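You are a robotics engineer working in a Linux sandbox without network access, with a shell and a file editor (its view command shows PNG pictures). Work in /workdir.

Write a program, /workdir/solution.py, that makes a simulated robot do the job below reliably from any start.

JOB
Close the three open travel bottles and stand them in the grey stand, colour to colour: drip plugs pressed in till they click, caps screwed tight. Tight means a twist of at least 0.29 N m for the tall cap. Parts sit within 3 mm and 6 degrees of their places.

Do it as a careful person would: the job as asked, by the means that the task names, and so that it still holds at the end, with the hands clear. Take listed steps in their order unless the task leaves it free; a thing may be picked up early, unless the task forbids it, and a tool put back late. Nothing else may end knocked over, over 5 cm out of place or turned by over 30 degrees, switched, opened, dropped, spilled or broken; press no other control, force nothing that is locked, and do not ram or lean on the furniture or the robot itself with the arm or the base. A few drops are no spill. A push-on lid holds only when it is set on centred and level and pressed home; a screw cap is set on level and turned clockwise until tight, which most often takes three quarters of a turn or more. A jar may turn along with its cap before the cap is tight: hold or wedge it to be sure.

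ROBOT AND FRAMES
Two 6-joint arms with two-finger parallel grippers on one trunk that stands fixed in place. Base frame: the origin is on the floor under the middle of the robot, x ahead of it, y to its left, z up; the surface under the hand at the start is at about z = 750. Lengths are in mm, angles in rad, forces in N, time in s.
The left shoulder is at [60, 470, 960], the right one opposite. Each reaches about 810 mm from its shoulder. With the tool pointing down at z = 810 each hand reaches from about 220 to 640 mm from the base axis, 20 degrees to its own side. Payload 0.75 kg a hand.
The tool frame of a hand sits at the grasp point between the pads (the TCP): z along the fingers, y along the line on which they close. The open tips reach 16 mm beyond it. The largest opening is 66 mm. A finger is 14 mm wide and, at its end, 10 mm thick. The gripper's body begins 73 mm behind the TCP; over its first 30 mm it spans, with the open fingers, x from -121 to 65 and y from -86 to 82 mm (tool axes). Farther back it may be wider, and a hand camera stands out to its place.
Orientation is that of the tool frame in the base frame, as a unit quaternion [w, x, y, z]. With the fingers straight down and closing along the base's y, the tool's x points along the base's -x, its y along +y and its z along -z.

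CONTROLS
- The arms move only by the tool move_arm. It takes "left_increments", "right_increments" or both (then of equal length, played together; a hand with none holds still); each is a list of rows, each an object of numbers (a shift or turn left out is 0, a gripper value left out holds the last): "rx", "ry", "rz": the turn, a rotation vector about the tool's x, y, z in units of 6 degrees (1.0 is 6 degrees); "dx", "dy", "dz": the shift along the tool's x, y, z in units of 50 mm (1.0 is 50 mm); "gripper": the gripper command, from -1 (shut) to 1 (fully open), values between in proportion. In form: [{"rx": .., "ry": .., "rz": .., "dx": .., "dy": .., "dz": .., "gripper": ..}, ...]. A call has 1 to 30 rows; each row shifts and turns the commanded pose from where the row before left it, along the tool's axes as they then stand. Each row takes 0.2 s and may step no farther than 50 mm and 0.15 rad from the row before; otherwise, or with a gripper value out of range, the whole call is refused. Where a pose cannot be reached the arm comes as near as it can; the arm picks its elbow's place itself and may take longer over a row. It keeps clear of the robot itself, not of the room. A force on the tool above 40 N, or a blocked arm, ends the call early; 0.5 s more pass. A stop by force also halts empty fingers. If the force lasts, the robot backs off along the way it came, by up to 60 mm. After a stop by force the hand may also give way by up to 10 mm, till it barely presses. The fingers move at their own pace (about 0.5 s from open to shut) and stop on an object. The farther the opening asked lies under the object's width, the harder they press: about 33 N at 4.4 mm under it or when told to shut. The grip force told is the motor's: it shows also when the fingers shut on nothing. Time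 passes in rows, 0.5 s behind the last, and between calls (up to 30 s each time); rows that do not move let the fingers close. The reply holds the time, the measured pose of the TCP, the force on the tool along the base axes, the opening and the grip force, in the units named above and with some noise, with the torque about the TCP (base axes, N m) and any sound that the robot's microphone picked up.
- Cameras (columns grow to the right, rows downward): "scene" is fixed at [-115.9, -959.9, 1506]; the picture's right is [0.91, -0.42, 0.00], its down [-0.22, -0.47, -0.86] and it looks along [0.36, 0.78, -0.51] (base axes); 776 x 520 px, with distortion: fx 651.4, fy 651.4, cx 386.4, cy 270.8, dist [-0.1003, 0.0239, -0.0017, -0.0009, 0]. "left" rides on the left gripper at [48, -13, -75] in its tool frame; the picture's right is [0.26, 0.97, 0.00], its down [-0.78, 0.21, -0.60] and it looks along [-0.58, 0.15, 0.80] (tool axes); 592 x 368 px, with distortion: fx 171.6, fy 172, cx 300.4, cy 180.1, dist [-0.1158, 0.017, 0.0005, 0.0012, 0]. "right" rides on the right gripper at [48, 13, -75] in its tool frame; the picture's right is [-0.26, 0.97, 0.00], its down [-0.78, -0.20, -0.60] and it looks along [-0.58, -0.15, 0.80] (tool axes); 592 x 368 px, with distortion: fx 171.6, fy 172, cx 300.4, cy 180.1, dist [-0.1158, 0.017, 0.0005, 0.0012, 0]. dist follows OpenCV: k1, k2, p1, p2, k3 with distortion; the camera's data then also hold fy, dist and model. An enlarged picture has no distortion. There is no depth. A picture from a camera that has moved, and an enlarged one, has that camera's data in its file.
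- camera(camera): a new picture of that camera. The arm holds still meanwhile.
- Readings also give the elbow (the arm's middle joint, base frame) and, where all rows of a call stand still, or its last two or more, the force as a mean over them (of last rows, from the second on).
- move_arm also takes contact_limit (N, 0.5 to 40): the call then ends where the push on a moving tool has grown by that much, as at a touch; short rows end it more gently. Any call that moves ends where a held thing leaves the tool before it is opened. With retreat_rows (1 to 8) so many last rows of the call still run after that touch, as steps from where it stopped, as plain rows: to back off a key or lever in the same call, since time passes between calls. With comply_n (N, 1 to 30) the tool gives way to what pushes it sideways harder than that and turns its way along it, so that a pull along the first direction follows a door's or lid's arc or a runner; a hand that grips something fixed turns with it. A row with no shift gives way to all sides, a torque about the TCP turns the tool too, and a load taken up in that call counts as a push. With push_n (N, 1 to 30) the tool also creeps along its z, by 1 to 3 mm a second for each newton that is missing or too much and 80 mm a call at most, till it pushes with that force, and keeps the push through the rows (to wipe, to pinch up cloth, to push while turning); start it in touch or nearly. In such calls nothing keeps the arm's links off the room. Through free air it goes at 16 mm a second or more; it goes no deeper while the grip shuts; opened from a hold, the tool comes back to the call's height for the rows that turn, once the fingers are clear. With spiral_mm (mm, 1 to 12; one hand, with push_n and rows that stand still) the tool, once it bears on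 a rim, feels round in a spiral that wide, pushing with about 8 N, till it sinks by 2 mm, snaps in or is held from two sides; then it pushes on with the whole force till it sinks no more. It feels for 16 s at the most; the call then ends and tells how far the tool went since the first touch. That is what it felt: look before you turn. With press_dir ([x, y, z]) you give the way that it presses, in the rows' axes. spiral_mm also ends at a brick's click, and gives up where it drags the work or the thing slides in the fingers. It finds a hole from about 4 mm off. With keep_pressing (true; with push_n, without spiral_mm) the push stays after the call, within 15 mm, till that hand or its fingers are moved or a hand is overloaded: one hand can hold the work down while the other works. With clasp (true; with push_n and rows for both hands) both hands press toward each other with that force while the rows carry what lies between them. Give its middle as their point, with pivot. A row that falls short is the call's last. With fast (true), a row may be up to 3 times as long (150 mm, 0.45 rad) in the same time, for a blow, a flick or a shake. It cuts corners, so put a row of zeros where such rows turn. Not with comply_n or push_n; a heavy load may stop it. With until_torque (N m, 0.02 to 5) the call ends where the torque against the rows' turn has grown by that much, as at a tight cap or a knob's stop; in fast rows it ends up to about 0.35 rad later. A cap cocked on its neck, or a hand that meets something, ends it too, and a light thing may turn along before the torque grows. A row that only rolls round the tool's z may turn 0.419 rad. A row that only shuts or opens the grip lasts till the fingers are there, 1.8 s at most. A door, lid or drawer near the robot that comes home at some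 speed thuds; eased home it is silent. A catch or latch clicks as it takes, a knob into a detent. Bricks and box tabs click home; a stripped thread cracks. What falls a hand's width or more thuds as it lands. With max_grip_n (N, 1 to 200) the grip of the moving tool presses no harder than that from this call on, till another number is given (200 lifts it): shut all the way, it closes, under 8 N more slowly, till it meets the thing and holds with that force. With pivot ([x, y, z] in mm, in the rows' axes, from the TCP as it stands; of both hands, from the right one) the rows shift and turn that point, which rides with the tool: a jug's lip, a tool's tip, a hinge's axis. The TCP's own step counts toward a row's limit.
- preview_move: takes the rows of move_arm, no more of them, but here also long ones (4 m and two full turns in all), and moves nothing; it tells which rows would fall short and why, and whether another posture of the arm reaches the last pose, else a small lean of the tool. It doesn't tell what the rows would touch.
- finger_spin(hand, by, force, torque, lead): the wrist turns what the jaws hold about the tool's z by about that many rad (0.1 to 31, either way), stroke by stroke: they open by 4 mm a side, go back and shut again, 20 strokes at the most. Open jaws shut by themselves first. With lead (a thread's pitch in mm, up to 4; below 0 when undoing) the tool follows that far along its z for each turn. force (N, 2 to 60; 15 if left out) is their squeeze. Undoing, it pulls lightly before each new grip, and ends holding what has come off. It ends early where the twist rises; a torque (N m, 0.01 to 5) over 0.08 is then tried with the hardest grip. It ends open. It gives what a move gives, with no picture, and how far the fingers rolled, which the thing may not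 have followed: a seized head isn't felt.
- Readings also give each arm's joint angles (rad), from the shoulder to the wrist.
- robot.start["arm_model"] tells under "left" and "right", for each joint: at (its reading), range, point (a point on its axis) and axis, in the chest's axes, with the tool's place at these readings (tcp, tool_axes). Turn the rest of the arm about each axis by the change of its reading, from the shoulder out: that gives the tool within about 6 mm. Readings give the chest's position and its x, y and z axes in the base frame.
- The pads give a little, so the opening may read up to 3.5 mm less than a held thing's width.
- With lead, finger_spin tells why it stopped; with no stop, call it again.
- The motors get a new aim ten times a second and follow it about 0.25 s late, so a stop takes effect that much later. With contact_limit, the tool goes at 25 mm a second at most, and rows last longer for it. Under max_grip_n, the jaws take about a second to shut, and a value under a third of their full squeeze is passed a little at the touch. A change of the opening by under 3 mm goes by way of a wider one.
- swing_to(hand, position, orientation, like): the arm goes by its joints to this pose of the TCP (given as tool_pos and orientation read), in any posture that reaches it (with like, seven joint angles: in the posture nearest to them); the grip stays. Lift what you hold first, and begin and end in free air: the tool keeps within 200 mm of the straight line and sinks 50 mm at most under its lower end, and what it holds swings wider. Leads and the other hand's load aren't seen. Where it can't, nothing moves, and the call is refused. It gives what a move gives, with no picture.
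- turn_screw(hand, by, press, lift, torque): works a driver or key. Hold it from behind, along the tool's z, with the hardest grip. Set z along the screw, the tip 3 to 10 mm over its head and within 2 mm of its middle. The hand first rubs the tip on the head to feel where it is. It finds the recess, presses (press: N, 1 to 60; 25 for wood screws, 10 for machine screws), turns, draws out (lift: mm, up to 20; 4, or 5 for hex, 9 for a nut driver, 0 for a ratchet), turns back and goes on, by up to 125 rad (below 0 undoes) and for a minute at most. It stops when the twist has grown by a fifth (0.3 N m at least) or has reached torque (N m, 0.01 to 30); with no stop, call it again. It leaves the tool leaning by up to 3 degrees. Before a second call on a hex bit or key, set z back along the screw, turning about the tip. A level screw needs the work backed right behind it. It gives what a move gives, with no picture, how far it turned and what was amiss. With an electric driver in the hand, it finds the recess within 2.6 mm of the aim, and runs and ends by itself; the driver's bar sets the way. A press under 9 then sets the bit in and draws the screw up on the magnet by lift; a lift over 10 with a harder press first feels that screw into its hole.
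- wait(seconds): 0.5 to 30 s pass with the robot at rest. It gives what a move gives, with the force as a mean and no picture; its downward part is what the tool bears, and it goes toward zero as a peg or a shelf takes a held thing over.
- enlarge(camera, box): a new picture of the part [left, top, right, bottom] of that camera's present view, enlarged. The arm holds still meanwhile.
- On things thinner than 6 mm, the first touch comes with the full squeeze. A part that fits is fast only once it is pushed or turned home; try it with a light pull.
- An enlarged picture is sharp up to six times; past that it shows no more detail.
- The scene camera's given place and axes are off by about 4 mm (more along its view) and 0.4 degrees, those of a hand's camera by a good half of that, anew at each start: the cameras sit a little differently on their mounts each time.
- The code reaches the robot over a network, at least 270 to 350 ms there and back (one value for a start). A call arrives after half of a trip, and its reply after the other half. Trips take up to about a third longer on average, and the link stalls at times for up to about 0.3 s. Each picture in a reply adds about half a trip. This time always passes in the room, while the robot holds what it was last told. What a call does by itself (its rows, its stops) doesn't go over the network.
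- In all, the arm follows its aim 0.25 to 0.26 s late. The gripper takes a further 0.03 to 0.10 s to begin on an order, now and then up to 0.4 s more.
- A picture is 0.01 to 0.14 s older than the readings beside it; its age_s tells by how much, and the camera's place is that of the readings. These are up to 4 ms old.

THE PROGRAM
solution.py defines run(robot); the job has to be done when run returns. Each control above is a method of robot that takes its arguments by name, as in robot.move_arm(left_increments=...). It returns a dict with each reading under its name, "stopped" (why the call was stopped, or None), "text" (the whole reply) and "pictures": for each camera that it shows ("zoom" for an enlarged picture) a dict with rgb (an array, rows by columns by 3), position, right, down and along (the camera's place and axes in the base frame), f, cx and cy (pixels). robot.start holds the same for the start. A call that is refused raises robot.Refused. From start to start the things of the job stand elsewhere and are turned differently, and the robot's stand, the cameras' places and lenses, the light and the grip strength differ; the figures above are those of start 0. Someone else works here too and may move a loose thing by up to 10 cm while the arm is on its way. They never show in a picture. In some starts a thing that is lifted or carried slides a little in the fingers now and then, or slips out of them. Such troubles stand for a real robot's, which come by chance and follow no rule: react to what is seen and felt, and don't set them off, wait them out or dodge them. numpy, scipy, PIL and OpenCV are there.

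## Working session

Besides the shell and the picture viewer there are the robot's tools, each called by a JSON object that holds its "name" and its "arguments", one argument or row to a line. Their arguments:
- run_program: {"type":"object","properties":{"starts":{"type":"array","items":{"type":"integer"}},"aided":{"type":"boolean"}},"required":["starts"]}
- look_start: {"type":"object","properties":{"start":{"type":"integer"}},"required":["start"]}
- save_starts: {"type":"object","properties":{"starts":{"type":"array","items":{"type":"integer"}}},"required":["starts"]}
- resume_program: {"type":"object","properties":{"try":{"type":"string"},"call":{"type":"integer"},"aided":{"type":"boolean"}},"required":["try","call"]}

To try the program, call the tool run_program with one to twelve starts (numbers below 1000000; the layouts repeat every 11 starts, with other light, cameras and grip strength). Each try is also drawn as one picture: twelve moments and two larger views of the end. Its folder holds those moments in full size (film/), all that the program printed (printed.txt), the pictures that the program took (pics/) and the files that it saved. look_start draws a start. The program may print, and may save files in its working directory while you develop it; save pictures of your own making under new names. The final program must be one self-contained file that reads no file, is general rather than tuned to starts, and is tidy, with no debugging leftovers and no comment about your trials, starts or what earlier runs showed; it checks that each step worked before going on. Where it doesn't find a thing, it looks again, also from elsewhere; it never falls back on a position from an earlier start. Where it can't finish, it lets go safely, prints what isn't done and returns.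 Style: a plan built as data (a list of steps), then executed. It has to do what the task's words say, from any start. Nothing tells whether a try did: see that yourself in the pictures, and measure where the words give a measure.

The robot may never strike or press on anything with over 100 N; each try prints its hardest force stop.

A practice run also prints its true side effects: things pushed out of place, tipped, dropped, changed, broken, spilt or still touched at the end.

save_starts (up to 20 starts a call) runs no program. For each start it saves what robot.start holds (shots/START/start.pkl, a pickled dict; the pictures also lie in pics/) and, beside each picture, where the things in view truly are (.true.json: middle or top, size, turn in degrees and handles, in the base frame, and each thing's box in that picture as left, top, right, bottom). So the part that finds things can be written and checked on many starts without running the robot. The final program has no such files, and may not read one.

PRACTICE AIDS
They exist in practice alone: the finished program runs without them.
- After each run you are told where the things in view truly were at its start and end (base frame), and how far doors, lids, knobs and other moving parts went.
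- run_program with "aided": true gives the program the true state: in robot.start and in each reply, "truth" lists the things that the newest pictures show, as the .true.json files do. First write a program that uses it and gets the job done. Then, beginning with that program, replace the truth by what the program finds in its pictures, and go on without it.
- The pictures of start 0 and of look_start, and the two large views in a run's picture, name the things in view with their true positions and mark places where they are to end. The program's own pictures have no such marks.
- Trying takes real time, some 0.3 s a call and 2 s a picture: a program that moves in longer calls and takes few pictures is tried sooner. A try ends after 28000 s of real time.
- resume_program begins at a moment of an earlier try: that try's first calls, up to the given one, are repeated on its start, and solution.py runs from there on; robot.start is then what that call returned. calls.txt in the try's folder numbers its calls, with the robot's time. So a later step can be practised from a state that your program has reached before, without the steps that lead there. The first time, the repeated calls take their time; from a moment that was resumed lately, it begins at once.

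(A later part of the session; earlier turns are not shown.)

```bash
cd /workdir && sed -n 1,520p solution.py
```

```text
"""Close three travel bottles (drip plug, then screw cap) and stand them in their stand.

Each bottle is put together in the order of the set's leaflet: it is stood in the stand, its plug is
pressed in, and its cap is screwed on by one hand while the other holds the bottle.

Lengths are in mm, angles in rad and poses are 4 x 4 matrices, unless a name says otherwise.
"""
import copy
import itertools
from collections import Counter
from contextlib import contextmanager
from dataclasses import dataclass, replace
from functools import lru_cache
from typing import NamedTuple

import cv2
import numpy as np
from scipy.ndimage import map_coordinates
from scipy.optimize import least_squares
from scipy.spatial import ConvexHull
from scipy.spatial.transform import Rotation

SIDES = ("left", "right")
COLOURS = ("blue", "pink", "green")
UP = np.array([0.0, 0.0, 1.0])
DEG = np.pi / 180

TABLE_Z = 750.0
BOARD_Z = 756.0
STAND_Z = 782.0
STAND_HALF = (95.0, 31.0)
HOLE_OFFSET = {"blue": 60.0, "pink": 0.0, "green": -60.0}
RING_RADII = (19.0, 25.0)


class Setback(Exception):
    """A step did not work out; it may be tried again from what is seen then."""


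# ---------------------------------------------------------------- geometry

def norm(vector):
    return float(np.linalg.norm(vector))


def unit(vectors):
    vectors = np.asarray(vectors, float)
    return vectors / np.maximum(np.linalg.norm(vectors, axis=-1, keepdims=True), 1e-9)


def rot(vector):
    return cv2.Rodrigues(np.asarray(vector, float))[0]


def rot_y(angle):
    c, s = np.cos(angle), np.sin(angle)
    return np.array([[c, 0, s], [0, 1, 0], [-s, 0, c]])


def rot_z(angle):
    c, s = np.cos(angle), np.sin(angle)
    return np.array([[c, -s, 0], [s, c, 0], [0, 0, 1]])


def turn_of(matrix):
    return Rotation.from_matrix(matrix[:3, :3]).as_rotvec()


def angle_between(a, b):
    return float(np.arctan2(norm(np.cross(a, b)), np.dot(a, b)))


def turn_onto(a, b):
    """The smallest rotation that takes direction a to direction b."""
    return rot(unit(np.cross(a, b)) * angle_between(a, b))


def bearing(vector):
    return float(np.arctan2(vector[1], vector[0]))


def level(angle):
    return np.array([np.cos(angle), np.sin(angle), 0.0])


def across(axis):
    """Two unit vectors square to an axis and to each other."""
    first = unit(np.cross(axis, [1, 0, 0] if abs(axis[0]) < 0.8 else [0, 1, 0]))
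    return first, np.cross(axis, first)


def frame(rotation, position):
    pose = np.eye(4)
    pose[:3, :3], pose[:3, 3] = rotation, position
    return pose


def inverse(pose):
    return frame(pose[:3, :3].T, -pose[:3, :3].T @ pose[:3, 3])


def carry(pose, points):
    return np.asarray(points) @ pose[:3, :3].T + pose[:3, 3]


def shifted(pose, shift):
    return frame(pose[:3, :3], pose[:3, 3] + shift)


def nudge(six):
    """A small pose change given as a shift and a rotation vector."""
    return frame(rot(six[3:]), six[:3])


def gap(pose, target):
    """Shift and rotation vector from one pose to another, in the axes they are given in."""
    return np.r_[target[:3, 3] - pose[:3, 3], turn_of(target[:3, :3] @ pose[:3, :3].T)]


def blend(pose, target, share):
    step = gap(pose, target) * share
    return frame(rot(step[3:]) @ pose[:3, :3], pose[:3, 3] + step[:3])


def hand_axes(heading, lean=0.0, roll=0.0):
    """Tool axes with the fingers down, swung by `lean` toward `heading`, then rolled."""
    return rot_z(heading) @ rot_y(np.pi - lean) @ rot_z(roll)


# ---------------------------------------------------------------- kinematics

UNTURNED = np.zeros(6)


class Chain:
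    """Closed-form kinematics of one arm, built from the robot's own description of it."""

    JOINTS = [0, 1, 3, 4, 5, 6]
    MARGINS = np.array([0.04, 0.015, 0.04, 0.04, 0.04, 0.04])

    def __init__(self, model, chest):
        at = np.array(model["at"])[self.JOINTS]
        points = np.array(model["point"])[self.JOINTS]
        upper = points[2] - points[1]
        self.limits = np.array(model["range"])[self.JOINTS]
        self.sign = np.sign(model["axis"][0][2])
        self.upper = norm(upper)
        self.fore = norm(points[4] - points[2])
        self.hand = norm(model["tcp"] - points[4])
        self.kink = np.arccos(upper[2] / self.upper) - at[1]
        self.base = chest @ frame(np.eye(3), points[1])
        self.zero = np.zeros(6)
        self.twist = np.eye(3)
        axes = chest[:3, :3] @ np.array(model["tool_axes"]).T
        self.twist = rot_z(turn_of(self.pose(at)[:3, :3].T @ axes)[2])

    @property
    def shoulder(self):
        return self.base[:3, 3]

    def links(self, joints):
        """The elbow, the wrist and the tool's pose."""
        q = joints + self.zero
        plane = self.base[:3, :3] @ rot_z(self.sign * q[0])
        elbow = self.shoulder + plane @ rot_y(q[1] + self.kink)[:, 2] * self.upper
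        fore = plane @ rot_y(q[1] + q[2])
        wrist = elbow + fore[:, 2] * self.fore
        tool = fore @ rot_z(self.sign * q[3]) @ rot_y(q[4]) @ rot_z(self.sign * q[5]) @ self.twist
        return elbow, wrist, frame(tool, wrist + tool[:, 2] * self.hand)

    def pose(self, joints):
        return self.links(joints)[2]

    def jacobian(self, joints):
        here = self.pose(joints)
        return np.array([gap(here, self.pose(joints + step)) / 1e-4 for step in np.eye(6) * 1e-4]).T

    def solve(self, pose, least_bend=0.2, like=UNTURNED):
        """Joints for a pose with the elbow up and the forearm turned least from another posture, or None."""
        local = inverse(self.base) @ pose
        wrist = local[:3, 3] - local[:3, 2] * self.hand
        cosine = (wrist @ wrist - self.upper ** 2 - self.fore ** 2) / (2 * self.upper * self.fore)
        if not -0.8 < cosine < np.cos(least_bend):
            return None
        bend = np.arccos(cosine)
        heading = bearing(wrist)
        lean = np.arctan2(np.hypot(*wrist[:2]), wrist[2]) - np.arctan2(
            self.fore * np.sin(bend), self.upper + self.fore * cosine)
        rest = (rot_z(heading) @ rot_y(lean + bend)).T @ local[:3, :3] @ self.twist.T
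        least_swivel = self.sign * like[3] - np.pi / 2
        swivel = (np.arctan2(rest[1, 2], rest[0, 2]) - least_swivel) % np.pi + least_swivel
        rest = rot_z(-swivel) @ rest
        pitch = np.arctan2(rest[0, 2], rest[2, 2])
        roll = np.arctan2(rest[1, 0], rest[1, 1])
        q = np.array([self.sign * heading, lean - self.kink, bend + self.kink,
                      self.sign * swivel, pitch, self.sign * roll]) - self.zero
        inside = (q > self.limits[:, 0] + self.MARGINS) & (q < self.limits[:, 1] - self.MARGINS)
        return q if inside.all() else None


# ---------------------------------------------------------------- pictures

TINT_WEIGHTS = {"blue": (-1.0, 0.0, 1.0), "pink": (1.0, -2.0, 1.0), "green": (-1.0, 2.0, -1.0)}
TINT_LEVEL = {"blue": 0.09, "pink": 0.09, "green": 0.15}


class View:
    """A picture with its lens, the camera pose that came with it and the corrected pose."""

    def __init__(self, picture):
        self.rgb = cv2.GaussianBlur(np.asarray(picture["rgb"], np.float32), (0, 0), 0.7)
        self.size = np.array(self.rgb.shape[1::-1], float)
        self.focal = np.array([picture["f"], picture.get("fy", picture["f"])], float)
        self.middle = np.array([picture["cx"], picture["cy"]], float)
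        self.dist = np.array(picture.get("dist", np.zeros(5)), float)
        axes = np.array([picture["right"], picture["down"], picture["along"]], float).T
        self.told = frame(Rotation.from_matrix(axes).as_matrix(), picture["position"])
        self.pose = self.told
        self.tool = None
        self.layers = {channel: self.rgb[..., channel] for channel in range(3)}

    @property
    def eye(self):
        return self.pose[:3, 3]

    def project(self, points, pose=None):
        """Pixels of points; those far outside the lens's field come out far outside the picture."""
        pose = self.pose if pose is None else pose
        local = (np.asarray(points) - pose[:3, 3]) @ pose[:3, :3]
        depth = np.maximum(local[..., 2], 1.0)
        x, y = local[..., 0] / depth, local[..., 1] / depth
        if self.dist.any():
            k1, k2, p1, p2, k3 = self.dist
            r2 = np.minimum(x * x + y * y, 7.0)
            gain = 1 + r2 * (k1 + r2 * (k2 + r2 * k3))
            xy = np.clip(x * y, -4, 4)
            x, y = (x * gain + 2 * p1 * xy + p2 * (r2 + 2 * np.minimum(x * x, r2)),
                    y * gain + 2 * p2 * xy + p1 * (r2 + 2 * np.minimum(y * y, r2)))
        return np.stack([x, y], -1) * self.focal + self.middle

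    def shows(self, pixels, margin=0.0):
        return ((pixels >= margin) & (pixels <= self.size - 1 - margin)).all(-1)

    def scale(self, point):
        """Pixels to the millimetre at a point."""
        sides = across(unit(point - self.eye))
        return float(np.mean([norm(self.project(point + s) - self.project(point)) for s in sides]))

    def layer(self, name):
        """A channel by its number, a colour's strength regardless of shade, or the "light"."""
        if name not in self.layers:
            total = self.rgb.sum(-1)
            self.layers[name] = (total / 3 if name == "light"
                                 else self.rgb @ np.float32(TINT_WEIGHTS[name]) / (total + 40))
        return self.layers[name]

    def mask(self, colour):
        return self.layer(colour) > TINT_LEVEL[colour]

    def sample(self, name, pixels, outside=np.nan):
        where = [pixels[..., 1], pixels[..., 0]]
        return map_coordinates(self.layer(name), where, order=1, cval=outside)

    def is_black(self, pixels):
        """Where the picture shows the robot's own black parts."""
        tint = np.max([self.sample(c, pixels, 0) / TINT_LEVEL[c] for c in COLOURS], 0)
        return (self.sample("light", pixels, 0) < 42) & (tint < 1)


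def profiles(view, name, pixels, normals, span):
    steps = np.arange(-span - 1.5, span + 1.6, 0.5)
    return steps, view.sample(name, pixels[:, None] + steps[:, None] * normals[:, None])


def peaks(steps, response):
    """The sub-pixel place and the height of each row's greatest value."""
    response = np.nan_to_num(response, nan=-1.0)
    rows = np.arange(len(response))
    best = np.clip(response.argmax(1), 1, response.shape[1] - 2)
    before, top, after = (response[rows, best + k] for k in (-1, 0, 1))
    fine = np.clip((before - after) / (2 * np.minimum(before - 2 * top + after, -1e-6)), -1, 1)
    return steps[best] + fine * 0.5, top


def colour_edges(view, colour, pixels, normals, span):
    """Where a colour ends along outward normals, and which of these edges are usable."""
    steps, values = profiles(view, colour, pixels, normals, span)
    offset, fall = peaks(steps[3:-3], values[:, :-6] - values[:, 6:])
    edges = pixels + normals * offset[:, None]
    inside = view.sample(colour, edges - 2 * normals, 0) > 0.8 * TINT_LEVEL[colour]
    return edges, (fall > 0.45 * TINT_LEVEL[colour]) & inside


def sharp_edges(view, pixels, normals, span):
    """Where the picture changes most along the normals, and whether that stands out."""
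    steps = np.arange(-span - 1.5, span + 1.6, 0.5)
    places = pixels[:, None] + steps[:, None] * normals[:, None]
    values = np.stack([view.sample(channel, places) for channel in range(3)], -1)
    change = np.linalg.norm(values[:, 4:] - values[:, :-4], axis=-1)
    offset, step = peaks(steps[2:-2], change / np.sqrt(values[:, 2:-2].mean(-1) + 20))
    return pixels + normals * offset[:, None], (step > 0.7) & (abs(offset) < span)


def robust_fit(residuals, guess, sigma, width, rounds=4):
    """Gauss-Newton with Cauchy weights of that width and a prior about zero; also the curvature."""
    x = np.array(guess, float)
    steps = np.diag(np.minimum(sigma, 1.0) * 1e-3)
    for _ in range(rounds):
        error = residuals(x)
        slope = np.array([(residuals(x + s) - error) / s.sum() for s in steps]).T
        weight = 1 / (1 + (error / width) ** 2) / (3 * width) ** 2
        curvature = slope.T @ (slope * weight[:, None])
        x -= np.linalg.solve(curvature + np.diag(sigma ** -2.0),
                             slope.T @ (weight * error) + x / sigma ** 2)
    return x, curvature


def circle(count):
    angles = np.arange(count) * 2 * np.pi / count
    return np.c_[np.cos(angles), np.sin(angles), np.zeros(count)]


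def loop_normals(view, points, outward, pose=None):
    """Pixels of a closed loop of points, with the normals that point the outward way."""
    pixels = view.project(points, pose)
    tangent = np.roll(pixels, -1, 0) - np.roll(pixels, 1, 0)
    normals = unit(tangent[:, ::-1] * [1, -1])
    side = ((view.project(points + 0.1 * outward, pose) - pixels) * normals).sum(1)
    return pixels, normals * np.sign(side)[:, None]


# ---------------------------------------------------------------- the stand

@dataclass
class Stand:
    centre: np.ndarray
    heading: float

    def hole(self, colour):
        return self.centre + level(self.heading) * HOLE_OFFSET[colour]

    def local(self, points):
        return (np.asarray(points) - self.centre) @ rot_z(self.heading)


def spot_stand(view, around, reach):
    """The best match for the three rings in a top view of the picture, and its score (0 to 1)."""
    cell = 2.5
    ticks = np.arange(-reach - 90, reach + 90, cell)
    ground = np.stack(np.meshgrid(around[0] + ticks, around[1] + ticks, [STAND_Z]), -1)[:, :, 0]
    pixels = view.project(ground).astype(np.float32)
    radius = np.hypot(*np.meshgrid(np.arange(-14, 15), np.arange(-14, 15))) * cell
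    ring, blank = (radius > 18.5) & (radius < 25.5), (radius < 14) | ((radius > 29) & (radius < 35))
    kernel = np.float32(ring / ring.sum() - blank / blank.sum())
    match = {}
    for colour in COLOURS:
        top = cv2.remap(np.float32(view.mask(colour)), pixels, None, cv2.INTER_LINEAR)
        match[colour] = cv2.dilate(cv2.filter2D(top, -1, kernel), np.ones((3, 3)))
    best = (-1.0, None)
    for heading in np.arange(0, 360, 3) * DEG:
        total = 0
        for colour in COLOURS:
            shift = np.c_[np.eye(2), -level(heading)[:2] * HOLE_OFFSET[colour] / cell]
            total = total + cv2.warpAffine(match[colour], shift, match[colour].shape) / 3
        total = cv2.GaussianBlur(total, (0, 0), 1)
        where = np.unravel_index(total.argmax(), total.shape)
        if total[where] > best[0]:
            best = (float(total[where]), Stand(ground[where].astype(float), heading))
    return best[1], best[0]


def fit_to_stand(view, stand, start, sigma):
    """Move the camera till the stand's rings lie on their picture.

    Returns the camera's pose, the curvature of the fit and the share of the rings that was seen.
    """
    ring = circle(60)
    pivot = frame(np.eye(3), stand.centre)

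    def camera(x):
        return pivot @ nudge(x) @ inverse(pivot) @ start

    x, scale = np.zeros(6), view.scale(stand.centre)
    for slack in (5.0, 4.0, 2.5, 1.5, 1.0, 1.0):
        span = max(2.0, slack * scale)
        found = []
        for colour, (radius, way) in itertools.product(COLOURS, zip(RING_RADII, (-1, 1))):
            points = stand.hole(colour) + ring * radius
            pixels, normals = loop_normals(view, points, ring * way, camera(x))
            edges, usable = colour_edges(view, colour, pixels, normals, span)
            found.append(np.c_[points, edges, normals][usable])
        points, edges, normals = np.split(np.concatenate(found), [3, 5], 1)

        def misfit(x):
            return ((view.project(points, camera(x)) - edges) * normals).sum(1)

        x, curvature = robust_fit(misfit, x, np.array(sigma), max(0.4, span / 8))
    return camera(x), curvature, (abs(misfit(x)) < max(0.8, 0.35 * scale)).sum() / (6 * len(ring))


def stand_as_seen(stand, seen):
    """The change of a camera's pose that makes a stand seen at one place lie at another."""
    return frame(rot_z(stand.heading), stand.centre) @ inverse(frame(rot_z(seen.heading), seen.centre))


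def moved_stand(stand, change):
    return Stand(np.r_[carry(change, stand.centre)[:2], STAND_Z], stand.heading + turn_of(change)[2])


def settle_stand(view, rough):
    """The stand's place on its level, fitted finely to one picture."""
    pose, _, _ = fit_to_stand(view, rough, view.pose, [20, 20, 0.01, 1e-4, 1e-4, 0.1])
    return moved_stand(rough, view.pose @ inverse(pose))


# ---------------------------------------------------------------- outlines of solids

def hull_of(view, points, pose=None):
    """The corners of a convex solid's outline: their places, their pixels, the sides' normals."""
    pixels = view.project(points, pose)
    order = cv2.convexHull(np.float32(pixels), returnPoints=False)[:, 0]
    points, pixels = points[order], pixels[order]
    sides = np.roll(pixels, -1, 0) - pixels
    return points, pixels, unit(sides[:, ::-1] * [1, -1])


def depth_in(hull, pixels):
    """How far inside a convex outline pixels lie; below zero they are outside."""
    _, corners, normals = hull
    return ((corners * normals).sum(1) - pixels @ normals.T).min(-1)


def outline(view, solids, count=90, pose=None):
    """Points along the joint outline of convex solids, with their pixels and outward normals."""
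    hulls = [hull_of(view, solid, pose) for solid in solids]
    lengths = [np.r_[0, np.cumsum(np.linalg.norm(np.roll(h[1], -1, 0) - h[1], axis=1))] for h in hulls]
    step = max(max(run[-1] for run in lengths) / count, 0.7)
    found = []
    for hull, run in zip(hulls, lengths):
        corners, _, normals = hull
        at = np.arange(step / 2, run[-1], step)
        side = np.searchsorted(run, at) - 1
        share = ((at - run[side]) / (run[side + 1] - run[side]))[:, None]
        points = corners[side] * (1 - share) + np.roll(corners, -1, 0)[side] * share
        pixels = view.project(points, pose)
        free = view.shows(pixels, 2)
        for other in hulls:
            if other is not hull:
                free &= depth_in(other, pixels) < -0.3
        found.append(np.c_[points, pixels, normals[side]][free])
    return np.split(np.concatenate(found), [3, 5], 1)


# ---------------------------------------------------------------- the fingers in the picture

TIP_X, TIP_Z = 2.9, 16.5
PADS = np.array([TIP_X, 0, TIP_Z - 4])
FINGER_END = ((0.0, 5.1, 0.15, 1.75), (-40.0, 13.3, 2.0, 19.0))
FINGER_ROOT = (FINGER_END[1], (-80.0, 24.0, 2.0, 34.0))


def finger_solids(width, sections=FINGER_END):
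    """Both fingers in the tool's frame; a section is depth, half breadth, inner and outer face."""
    return [np.array([[TIP_X + x * half, way * (width / 2 + y), TIP_Z + depth]
                      for depth, half, *faces in sections for x in (-1, 1) for y in faces])
            for way in (-1, 1)]


def fit_fingers(view, width):
    """How far the camera sits from its assumed place on the hand, or None if that is unclear."""
    mount = inverse(view.tool) @ view.pose
    scale = view.scale(carry(view.tool, [0, 0, TIP_Z]))
    shift = np.zeros(3)
    for slack in (9.0, 6.0, 4.0, 2.5, 1.5, 1.0, 1.0):
        span = max(2.0, slack * scale)
        points, pixels, normals = outline(view, finger_solids(width), 240, shifted(mount, shift))
        steps, light = profiles(view, "light", pixels, normals, span)
        offset, rise = peaks(steps[3:-3], (light[:, 6:] - light[:, :-6]) / (light[:, 6:] + light[:, :-6] + 30))
        edges = pixels + normals * offset[:, None]
        near_tip = points[:, 2] > TIP_Z - 22
        weight = np.where(points[:, 2] > TIP_Z - 4, 1.0, 0.4) * (rise > 0.1) * near_tip

        def misfit(shift):
            return ((view.project(points, shifted(mount, shift)) - edges) * normals).sum(1) * weight

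        shift, _ = robust_fit(misfit, shift, np.full(3, 4.0), max(0.3, span / 6))
    good = (abs(misfit(shift)) < 0.8) & (weight > 0)
    return shift if good.sum() > 0.55 * near_tip.sum() else None


# ---------------------------------------------------------------- shapes of the parts and the hands

# Each part is a stack of convex pieces, given by heights over its foot and radii.
PROFILES = {
    "bottle": (((0, 17.5), (68, 17.5), (78, 11.3)), ((78, 11.3), (92, 11.3))),
    "plug": (((0, 8.4), (1.1, 9.15), (8, 9.15)), ((8, 11.15), (9.5, 11.15)), ((9.5, 6.5), (18.5, 6.5), (23, 2.6))),
    "cap": (((0, 14.45), (31.3, 14.45), (32.8, 13.15)),),
}
RIMS = {"bottle": (), "plug": ((1, 9.5, 11.15), (2, 23, 2.6)), "cap": ((0, 32.8, 13.15),)}
LYING_TILT = {"bottle": 90 * DEG, "plug": 117 * DEG, "cap": 90 * DEG}
SEAT_DEPTH = {"bottle": 20.0, "plug": 8.0, "cap": 12.5}
BAND = (39.3, 59.3, 17.55)
MOUTH = (91.2, 11.1)
HOLE_FLOOR_Z = 762.0
SEAT_HEIGHT = {"bottle": 0.0, "plug": 84.0, "cap": 81.0}
THREAD_DEPTH = 3.8


@lru_cache(None)
def solids_of(kind, count=36):
    return [np.concatenate([circle(count) * radius + UP * height for height, radius in piece])
            for piece in PROFILES[kind]]


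@dataclass(eq=False)
class Part:
    kind: str
    colour: str
    pose: np.ndarray
    capped: bool = False
```

```bash
cd /workdir && sed -n 521,1040p solution.py
```

```text
    def __str__(self):
        return f"the {self.colour} {self.kind}"

    @property
    def key(self):
        return self.kind, self.colour

    @property
    def length(self):
        return PROFILES[self.kind][-1][-1][0]

    @property
    def foot(self):
        return self.pose[:3, 3]

    @property
    def axis(self):
        return self.pose[:3, 2]

    @property
    def middle(self):
        return self.foot + self.axis * self.length / 2

    @property
    def tilt(self):
        return angle_between(self.axis, UP)

    @property
    def rise(self):
        """How far the foot is above the height that it has in its place."""
        return self.foot[2] - HOLE_FLOOR_Z - SEAT_HEIGHT[self.kind]

    @property
    def riders(self):
        """The cap that a closed bottle takes along."""
        cap = Part("cap", self.colour, self.pose @ upright(UP * (SEAT_HEIGHT["cap"] - THREAD_DEPTH)))
        return [cap] * self.capped

    def points(self):
        own = carry(self.pose, np.concatenate(solids_of(self.kind, 12)))
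        return np.concatenate([own, *(rider.points() for rider in self.riders)]) if self.capped else own

    def moved(self, change):
        return replace(self, pose=change @ self.pose)

    def shifted(self, shift):
        return replace(self, pose=shifted(self.pose, shift))

    def set_on(self, floor):
        return self.shifted(UP * (floor - self.points()[:, 2].min()))

    def swung(self, turn):
        return self.moved(frame(turn, self.middle - turn @ self.middle))

    def stood_up(self):
        return replace(self, pose=upright(self.middle - UP * self.length / 2))

    def righted(self):
        """The part once it has rocked back onto its foot, unless it leans too far for that."""
        foot = np.r_[self.foot[:2], self.points()[:, 2].min()]
        return replace(self, pose=upright(foot)) if self.tilt < 35 * DEG else self

    def turned_over(self):
        return replace(self, pose=self.pose @ frame(rot_y(np.pi), UP * self.length))

    def distance(self, points):
        offset = points - self.foot
        height = offset @ self.axis
        radius = np.sqrt(np.maximum((offset ** 2).sum(1) - height ** 2, 0))
        return np.min([beyond(radius - max(r for _, r in piece),
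                              np.maximum(piece[0][0] - height, height - piece[-1][0]))
                       for piece in PROFILES[self.kind]]
                      + [rider.distance(points) for rider in self.riders], 0)


def upright(foot):
    return frame(np.eye(3), foot)


def beyond(*excesses):
    """Distance from a box or a cylinder, from how far a point lies beyond each of its bounds."""
    excesses = np.array(excesses)
    return np.sqrt((np.maximum(excesses, 0) ** 2).sum(0)) + np.minimum(excesses.max(0), 0)


def block(xs, ys, zs):
    return np.array(list(itertools.product(xs, ys, zs)), float)


def skin_of(corners, spacing):
    """Points all over the surface of a convex solid."""
    hull = ConvexHull(corners)
    points = [corners]
    for a, b, c in corners[hull.simplices]:
        count = int(max(norm(b - a), norm(c - a), norm(c - b)) / spacing * 2) + 1
        points.append([a + (b - a) * i / count + (c - a) * j / count
                       for i in range(count + 1) for j in range(count + 1 - i)])
    points = np.concatenate(points)
    first = np.unique(np.round(points / spacing), axis=0, return_index=True)[1]
    return np.r_[corners, points[first]]


@lru_cache(None)
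class Hand:
    """The shape of a gripper at one opening, in the tool's frame."""

    FINGER = ((TIP_Z, 5.2, 2.5), (-20, 17.5, 18), (-50, 26, 28), (-73, 26, 36))
    CAMERA_BOX = ((-102, -88), (-121, -103), (-114, -118), (-72, -140), (-30, -140), (-30, -100))

    def __init__(self, side, opening):
        eye_y = -13 if side == "left" else 13
        fingers = [np.array([[TIP_X + x * breadth, way * (opening / 2 + y), z]
                             for z, breadth, thickness in self.FINGER
                             for x in (-1, 1) for y in (0, thickness)]) for way in (-1, 1)]
        body = [block((-32, 32), (-84, 82), (-73, -110)),
                np.r_[circle(8) * 14 + [52, eye_y, -76], circle(8) * 14 + [52, eye_y, -90],
                      [[52, eye_y, -68]], block([30], (eye_y - 8, eye_y + 8), (-80, -105))],
                np.array([[x, y, z] for x, z in self.CAMERA_BOX for y in (-26, 26)], float),
                np.r_[circle(8) * 35 - UP * 110, circle(8) * 35 - UP * 225]]
        self.faces = [np.unique(ConvexHull(piece).equations.round(4), axis=0) for piece in fingers + body]
        self.skin = np.concatenate([skin_of(piece, 8.0) for piece in fingers]
                                   + [skin_of(piece, 14.0) for piece in body])

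    def distance(self, pose, points):
        local = carry(inverse(pose), points)
        return np.min([(local @ face[:, :3].T + face[:, 3]).max(1) for face in self.faces], 0)


# ---------------------------------------------------------------- the room

class Room:
    """What is known to stand on the table. A box is its span along and across the stand, and its top."""

    BOARD = ((-220, 200), (-160, 90), BOARD_Z)
    STAND = (*((-half, half) for half in STAND_HALF), STAND_Z)
    STAND_CRADLE = ((-104, 104), (-40, 40), 767.0)
    # The things on either side of the work place are left alone.
    SIDE_ZONES = (((-1000, -415), (-400, 150), 785.0), ((-1000, -440), (-400, 150), 875.0),
                  ((400, 1000), (-400, 150), 790.0))
    BOXES = (BOARD, STAND, STAND_CRADLE, *SIDE_ZONES)
    RING_HOLDERS = ((-136, 5), (-183, -34), (-183, 46))
    LEAFLET_GAP, LEAFLET_SLOPE = 228.0, 0.35
    PLATFORM, ARM_BASE = (123.0, 845.0), (108.0, 935.0)

    def __init__(self, stand, chains):
        self.stand, self.chains = stand, chains
        self.parts, self.borrowed = {}, {}
        self.plugged, self.doubted = set(), set()
        self.surveyed = False
        self.leaflet_gap = self.LEAFLET_GAP

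    def note(self, part):
        self.parts[part.key] = part
        self.leaflet_gap = max(self.leaflet_gap, 35 - self.stand.local(part.middle)[1])

    def forget(self, part):
        self.parts.pop(part.key, None)

    @contextmanager
    def without(self, part):
        self.forget(part)
        try:
            yield
        finally:
            self.note(part)

    def is_over_stand(self, point):
        along, sideways, _ = self.stand.local(point)
        return abs(along) < STAND_HALF[0] and abs(sideways) < STAND_HALF[1]

    def level_at(self, point):
        along, sideways, _ = self.stand.local(point)
        (a0, a1), (s0, s1), top = self.BOARD
        if self.is_over_stand(point):
            return STAND_Z
        return top if a0 < along < a1 and s0 < sideways < s1 else TABLE_Z

    def is_flat(self, point, radius):
        return len({self.level_at(point + way * radius) for way in circle(8)}) == 1

    def is_loose(self, part):
        """Whether a part rests on the table or the stand, rather than in a hole or on a bottle."""
        return not self.is_over_stand(part.middle) or (part.kind != "bottle" and part.middle[2] < STAND_Z + 25)

    def at_rest(self, part):
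        """A part that is seen on level ground, set exactly on it in a way that it can rest."""
        floor = self.level_at(part.middle)
        if not self.is_loose(part) or not self.is_flat(part.middle, 18) or part.points()[:, 2].min() > floor + 3:
            return part
        propped = min(norm(self.stand.local(part.middle)[:2] - holder) for holder in self.RING_HOLDERS) < 32
        off = min((tilt - part.tilt for tilt in (0, LYING_TILT[part.kind], np.pi)), key=abs)
        if abs(off) < (8 if propped else 22) * DEG:
            part = part.swung(rot(unit(np.cross(UP, part.axis)) * off))
        return part.set_on(floor)

    def hole(self, colour):
        """The hole for a bottle, which may be a borrowed one while the bottle is being closed."""
        return self.stand.hole(self.borrowed.get(colour, colour))

    def seat(self, kind, colour):
        """A part as it sits when it has been put in its place."""
        foot = np.r_[self.hole(colour)[:2], HOLE_FLOOR_Z]
        bottle = self.parts.get(("bottle", colour))
        if kind != "bottle" and bottle is not None and not self.is_loose(bottle):
            foot[:2] = bottle.middle[:2]
        return Part(kind, colour, upright(foot + UP * SEAT_HEIGHT[kind]))

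    def is_in_line(self, part):
        """Whether a part stands upright over its hole."""
        return norm((part.foot - self.hole(part.colour))[:2]) < 6.5 and part.tilt < 6 * DEG

    def is_in_neck(self, plug):
        offset = norm((plug.foot - self.seat(*plug.key).foot)[:2])
        return offset < 9 and plug.tilt < 25 * DEG and -7 < plug.rise < 12

    def is_seated(self, part):
        return self.is_in_line(part) and -7 < part.rise < (2.5 if part.kind == "plug" else 4.5)

    def is_closed(self, part):
        """Whether the bottle that a part belongs to has something in or on its neck."""
        return part.colour in self.plugged or not self.is_loose(part) and any(
            other.colour == part.colour and other.kind != "bottle" and not self.is_loose(other)
            for other in self.parts.values())

    def robot_clearance(self, points):
        """The least distance of the points from the robot's platform and the feet of its arms."""
        left, right = (chain.shoulder for chain in self.chains)
        ahead, aside, _ = ((points - (left + right) / 2) @ rot_z(bearing(left - right) - np.pi / 2)).T
        (front, deck), (radius, top) = self.PLATFORM, self.ARM_BASE
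        if ahead.min() > front + 25:
            return 25.0
        from_foot = np.hypot(ahead, abs(aside) - norm(left - right) / 2)
        return min(beyond(ahead - front, points[:, 2] - deck).min(),
                   beyond(from_foot - radius, points[:, 2] - top).min())

    def fixed_clearance(self, points):
        """The least distance of the points from the furniture, counted up to 25 mm."""
        along, sideways, _ = self.stand.local(points).T
        z = points[:, 2]
        floor = TABLE_Z if self.surveyed else 860.0
        leaflet = self.leaflet_gap + self.LEAFLET_SLOPE * (z - TABLE_Z) + sideways
        least = min(25.0, z.min() - floor, leaflet.min(), self.robot_clearance(points))
        for (a0, a1), (s0, s1), top in self.BOXES:
            low = z < top + 25
            if low.any():
                a, s = along[low], sideways[low]
                least = min(least, beyond(np.maximum(a0 - a, a - a1), np.maximum(s0 - s, s - s1), z[low] - top).min())
        low = z < 780
        for a, s in self.RING_HOLDERS if low.any() else ():
            least = min(least, beyond(np.hypot(along[low] - a, sideways[low] - s) - 13, z[low] - 766).min())
        return least

    def gaps(self, points):
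        """The distances of the points from the parts near them."""
        gaps = {}
        for part in self.parts.values():
            near = points[(abs(points - part.middle) < part.length / 2 + 30).all(1)]
            if len(near):
                gaps[part] = part.distance(near).min()
        return gaps

    def clearance(self, points):
        return min([self.fixed_clearance(points), *self.gaps(points).values()])


# ---------------------------------------------------------------- parts in pictures

COLOUR_HEIGHT = {"bottle": 49.3, "plug": 9.0, "cap": 16.5}
STEEP_LOOK = 66 * DEG


def arc_normals(view, points, outward):
    pixels = view.project(points)
    normals = unit(np.gradient(pixels, axis=0)[:, ::-1] * [1, -1])
    side = ((view.project(points + 0.1 * outward) - pixels) * normals).sum(1)
    return np.c_[points, pixels, normals * np.sign(side)[:, None]]


def band_outline(view, bottle):
    """The near edges and the sides of the band: the glass bends whatever lies behind them."""
    low, high, radius = BAND
    eye = carry(inverse(bottle.pose), view.eye)
    half = np.arccos(radius / max(np.hypot(*eye[:2]), radius + 3))
    around = np.array([level(bearing(eye) + share * half) for share in np.linspace(-0.9, 0.9, 24)])
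    edges = [(around * radius + UP * low, -UP), (around * radius + UP * high, UP)]
    for side in (level(bearing(eye) - half), level(bearing(eye) + half)):
        edges.append((side * radius + np.outer(np.linspace(low + 2, high - 2, 12), UP), side))
    rows = [arc_normals(view, carry(bottle.pose, points), bottle.pose[:3, :3] @ way) for points, way in edges]
    return np.split(np.concatenate(rows), [3, 5], 1)


def part_outline(view, part):
    if part.kind == "bottle":
        return band_outline(view, part)
    return outline(view, [carry(part.pose, solid) for solid in solids_of(part.kind)])


def colour_middle(part):
    return part.foot + part.axis * COLOUR_HEIGHT[part.kind]


def opaque_solids(part):
    if part.kind == "bottle":
        return [carry(part.pose, np.concatenate([circle(16) * BAND[2] + UP * z for z in BAND[:2]]))]
    return [carry(part.pose, solid) for solid in solids_of(part.kind, 16)]


def uncovered(view, pixels, covers, margin=1.5):
    free = view.shows(pixels, 2)
    for hull in covers:
        free &= depth_in(hull, pixels) < -margin
    return free


def rim_outline(view, part):
    """The edges of the flat faces that look toward the camera, where the part does not hide them."""
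    ring, rows = circle(48) @ part.pose[:3, :3].T, [np.zeros((0, 7))]
    hulls = [hull_of(view, carry(part.pose, solid)) for solid in solids_of(part.kind)]
    for piece, height, radius in RIMS[part.kind]:
        middle = part.foot + part.axis * height
        if unit(view.eye - middle) @ part.axis > 0.15:
            points = (middle + ring * radius)[::1 if radius > 5 else 3]
            pixels, normals = loop_normals(view, points, points - middle)
            rows.append(np.c_[points, pixels, normals][uncovered(view, pixels, hulls[piece + 1:])])
    return np.split(np.concatenate(rows), [3, 5], 1)


def mouth_edges(view, bottle, covers, span):
    """The dark line of a bottle's mouth, if the picture looks into it."""
    ring = circle(48) @ bottle.pose[:3, :3].T
    points = bottle.foot + bottle.axis * MOUTH[0] + ring * MOUTH[1]
    if unit(view.eye - points.mean(0)) @ bottle.axis < 0.45 or view.scale(points[0]) < 2:
        return np.zeros((0, 7)), 0
    pixels, normals = loop_normals(view, points, ring)
    reach = int(np.clip(1.8 * view.scale(points[0]), 3, 14))
    steps, light = profiles(view, "light", pixels, normals, span + reach / 2)
    beside = np.minimum(light[:, :-2 * reach], light[:, 2 * reach:])
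    offset, dip = peaks(steps[reach:-reach], 1 - light[:, reach:-reach] / (beside + 5))
    free = uncovered(view, pixels, covers)
    return np.c_[points, pixels + normals * offset[:, None], normals][free & (dip > 0.2)], 0.7 * free.sum()


def edges_of(view, part, covers, span, closed):
    """Model points of a part with the edges found for them, and how many points should have shown.

    Colour fades where a face is seen at a grazing angle, so close pictures go by any sharp edge too.
    """
    points, pixels, normals = part_outline(view, part)
    edges, usable = colour_edges(view, part.colour, pixels, normals, span)
    free = uncovered(view, pixels, covers) & ~view.is_black(pixels - 2 * normals)
    if part.kind == "plug" and closed:
        free &= (points - part.foot) @ part.axis > SEAT_DEPTH["plug"] + 1
    scale, found = view.scale(part.middle), []
    if scale > 3:
        sharp, clear = sharp_edges(view, edges, normals, 1.5)
        edges[clear] = sharp[clear]
        if span < 2.5 * scale:
            edges[~usable], usable[~usable] = sharp_edges(view, pixels[~usable], normals[~usable], span)
        rim, places, outward = rim_outline(view, part)
        sharp, clear = sharp_edges(view, places, outward, span)
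        plain = uncovered(view, places, covers)
        found.append((np.c_[rim, sharp, outward][plain & clear], 0.8 * plain.sum()))
    if part.kind == "bottle" and not closed:
        found.append(mouth_edges(view, part, covers, span))
    found += [edges_of(view, rider, covers, span, closed) for rider in part.riders]
    rows, counts = zip((np.c_[points, edges, normals][free & usable], free.sum()), *found)
    return np.concatenate(rows), sum(counts)


@dataclass(eq=False)
class Sight:
    """A picture of a part, the outlines that cover it there and how far (mm) its aim may be off."""
    view: View
    covers: list
    drift: float = 0.0
    share: float = 0.0
    count: float = 0.0
    fitted_pose: np.ndarray = None

    def tint(self, kind, colour, points):
        """How fully parts at these points show their colour (0 to 1), and which are in plain view.

        A bottle has its colour on its wall only, so it may show none to a look from above.
        """
        sightlines = unit(self.view.eye - points)
        pixels = self.view.project(points + unit(sightlines * [1, 1, 0]) * BAND[2] * (kind == "bottle"))
        tint = np.clip(2 * self.view.sample(colour, pixels, 0) / TINT_LEVEL[colour] - 1, 0, 1)
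        plain = uncovered(self.view, pixels, self.covers) & ~self.view.is_black(pixels)
        if kind == "bottle":
            plain &= (tint > 0) | (sightlines[..., 2] < np.sin(STEEP_LOOK))
        return tint, plain

    def shows(self, part):
        """Whether a part is where it is thought to be, or None if that place is hidden."""
        tint, plain = self.tint(part.kind, part.colour, colour_middle(part) + block(*[(-3, 0, 3)] * 3))
        return bool(tint[plain].mean() > 0.4) if plain.mean() > 0.7 else None


class Find(NamedTuple):
    """A part, the pictures that show it and how well it suits them."""
    score: float
    part: Part
    sights: list


def slid_into_place(part, sights, reach):
    """The part, shifted level to where the pictures have its colour inside its outline only."""
    ticks = np.arange(-reach, reach + 1, 3.0)
    shifts = block(ticks, ticks, [0])
    score = -0.2 * np.linalg.norm(shifts, axis=1)
    for view in (sight.view for sight in sights):
        points, _, normals = part_outline(view, part)
        pixels, step = view.project(points + shifts[:, None]), normals * 2.5 * view.scale(part.middle)
        for way in (-1, 1):
            tint = view.sample(part.colour, pixels + way * step, 0) / TINT_LEVEL[part.colour]
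            score -= way * np.clip(2 * tint - 1, 0, 1).sum(1)
    return part.shifted(shifts[score.argmax()])


def fit_part(part, sights, sigma, slacks=(5, 3.5, 2, 1.2, 0.8), basis=np.eye(3), closed=False):
    """Move a part till its edges lie on its pictures; each sight is told how well they then do."""
    centre = frame(basis, colour_middle(part))
    local = inverse(centre) @ part.pose
    scales = [sight.view.scale(centre[:3, 3]) for sight in sights]
    sigma = np.r_[sigma, np.repeat([max(sight.drift, 1e-3) for sight in sights], 2)]
    x = np.zeros(len(sigma))

    def camera(k, x):
        pose = sights[k].view.pose
        return shifted(pose, pose[:3, :2] @ x[6 + 2 * k:8 + 2 * k])

    for slack in slacks:
        pose, data = centre @ nudge(x[:6]) @ local, []
        for k, (sight, scale) in enumerate(zip(sights, scales)):
            span = max(2.0, slack * scale)
            aimed = copy.copy(sight.view)
            aimed.pose = camera(k, x)
            rows, sight.count = edges_of(aimed, replace(part, pose=pose), sight.covers, span, closed)
            data.append((carry(inverse(pose), rows[:, :3]), rows[:, 3:5], rows[:, 5:], max(0.4, span / 6)))

        def misfits(x):
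            pose = centre @ nudge(x[:6]) @ local
            return [((sights[k].view.project(carry(pose, points), camera(k, x)) - edges) * normals).sum(1)
                    for k, (points, edges, normals, _) in enumerate(data)]

        x, _ = robust_fit(lambda x: np.concatenate([m / d[3] for m, d in zip(misfits(x), data)]),
                          x, sigma, 1.0, 2)
    for k, (sight, scale, misfit) in enumerate(zip(sights, scales, misfits(x))):
        sight.fitted_pose = camera(k, x)
        sight.share = min(1.0, (abs(misfit) < max(0.8, 0.4 * scale)).sum() / max(sight.count, 25))
    return replace(part, pose=centre @ nudge(x[:6]) @ local)


def agreement(sights):
    """How well a fit suits its pictures, with the worst of three or more left out."""
    shares = sorted(sight.share for sight in sights)
    return float(np.mean(shares[-2:]) * 0.85 + np.mean(shares) * 0.15) if len(shares) > 1 else 0.0


def resting(kind, colour, spot, floor, tilt=0.0, heading=0.0):
    """A part at rest on a floor, with the middle of its colour over a spot."""
    part = Part(kind, colour, frame(rot_z(heading) @ rot_y(tilt), np.zeros(3)))
    return part.shifted(spot - colour_middle(part)).set_on(floor)


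def best_pose(kinds, colour, spot, floor, sights, closed):
    """The agreement with the pictures and the part, for the best of the ways to rest on a spot."""
    guesses = []
    for kind in kinds:
        standing = resting(kind, colour, spot, floor)
        guesses.append(slid_into_place(standing, sights, 18) if kind == "bottle" else standing)
        if kind != "bottle" or spot[2] < 785:
            turns = range(0, 180 if kind == "cap" else 360, 45)
            guesses += [resting(kind, colour, spot, floor, LYING_TILT[kind], turn * DEG) for turn in turns]
    for slacks, keep in (((7, 4, 2), 4), ((4, 3, 2, 1.2, 1), 1), ((1.2, 1), 1)):
        rated = []
        for guess in guesses:
            sway = 0.02 if guess.kind == "bottle" else 0.25
            fitted = fit_part(guess, sights, [6, 6, 3, sway, sway, 0.35], slacks, closed=closed)
            afloat = abs(fitted.points()[:, 2].min() - floor)
            rated.append((agreement(sights) - 0.03 * max(afloat - 7, 0), fitted))
        rated.sort(key=lambda pair: -pair[0])
        guesses = [fitted for _, fitted in rated[:keep]]
    return rated[0]


def recognise(kinds, colour, spot, floor, sights, closed):
    """What best explains a patch of colour; a middling match is tried again from the place it came to."""
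    score, part = best_pose(kinds, colour, spot, floor, sights, closed)
    if 0.3 < score < 0.85:
        fresh = [replace(sight) for sight in sights]
        again, other = best_pose(kinds, colour, np.r_[colour_middle(part)[:2], spot[2]], floor, fresh, closed)
        if again > score:
            return Find(again, other, fresh)
    return Find(score, part, sights)


def is_right_way_round(sight, cap):
    """Whether the end of a cap that a picture shows suits its pose, or None if that is unclear.

    At the open end the rim stands out from the hollow beside it; the closed end is even.
    """
    view = sight.view
    facing = unit(view.eye - cap.middle) @ cap.axis
    end = cap.middle + cap.axis * np.sign(facing) * cap.length / 2
    ring = circle(48) @ cap.pose[:3, :3].T
    rim, inside = (view.project(end + ring * radius, sight.fitted_pose) for radius in (12.2, 10.2))
    plain = uncovered(view, rim, sight.covers) & uncovered(view, inside, sight.covers)
    if abs(facing) < 0.3 or sight.share < 0.6 or plain.mean() < 0.6 or view.scale(end) < 1.5:
        return None
    ratio = (view.sample("light", rim[plain]) + 15) / (view.sample("light", inside[plain]) + 15)
    contrast = np.median(abs(np.log(ratio)))
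    return None if 0.045 < contrast < 0.08 else bool((contrast < 0.06) == (facing > 0))


def colour_spots(sights, kind, colour, stand, height, on_stand):
    """Places at one height, on or off the stand, where several pictures agree on a colour; the clearest first."""
    cell = 3.0
    along, sideways = np.meshgrid(np.arange(-430, 411, cell), np.arange(-315, 191, cell))
```

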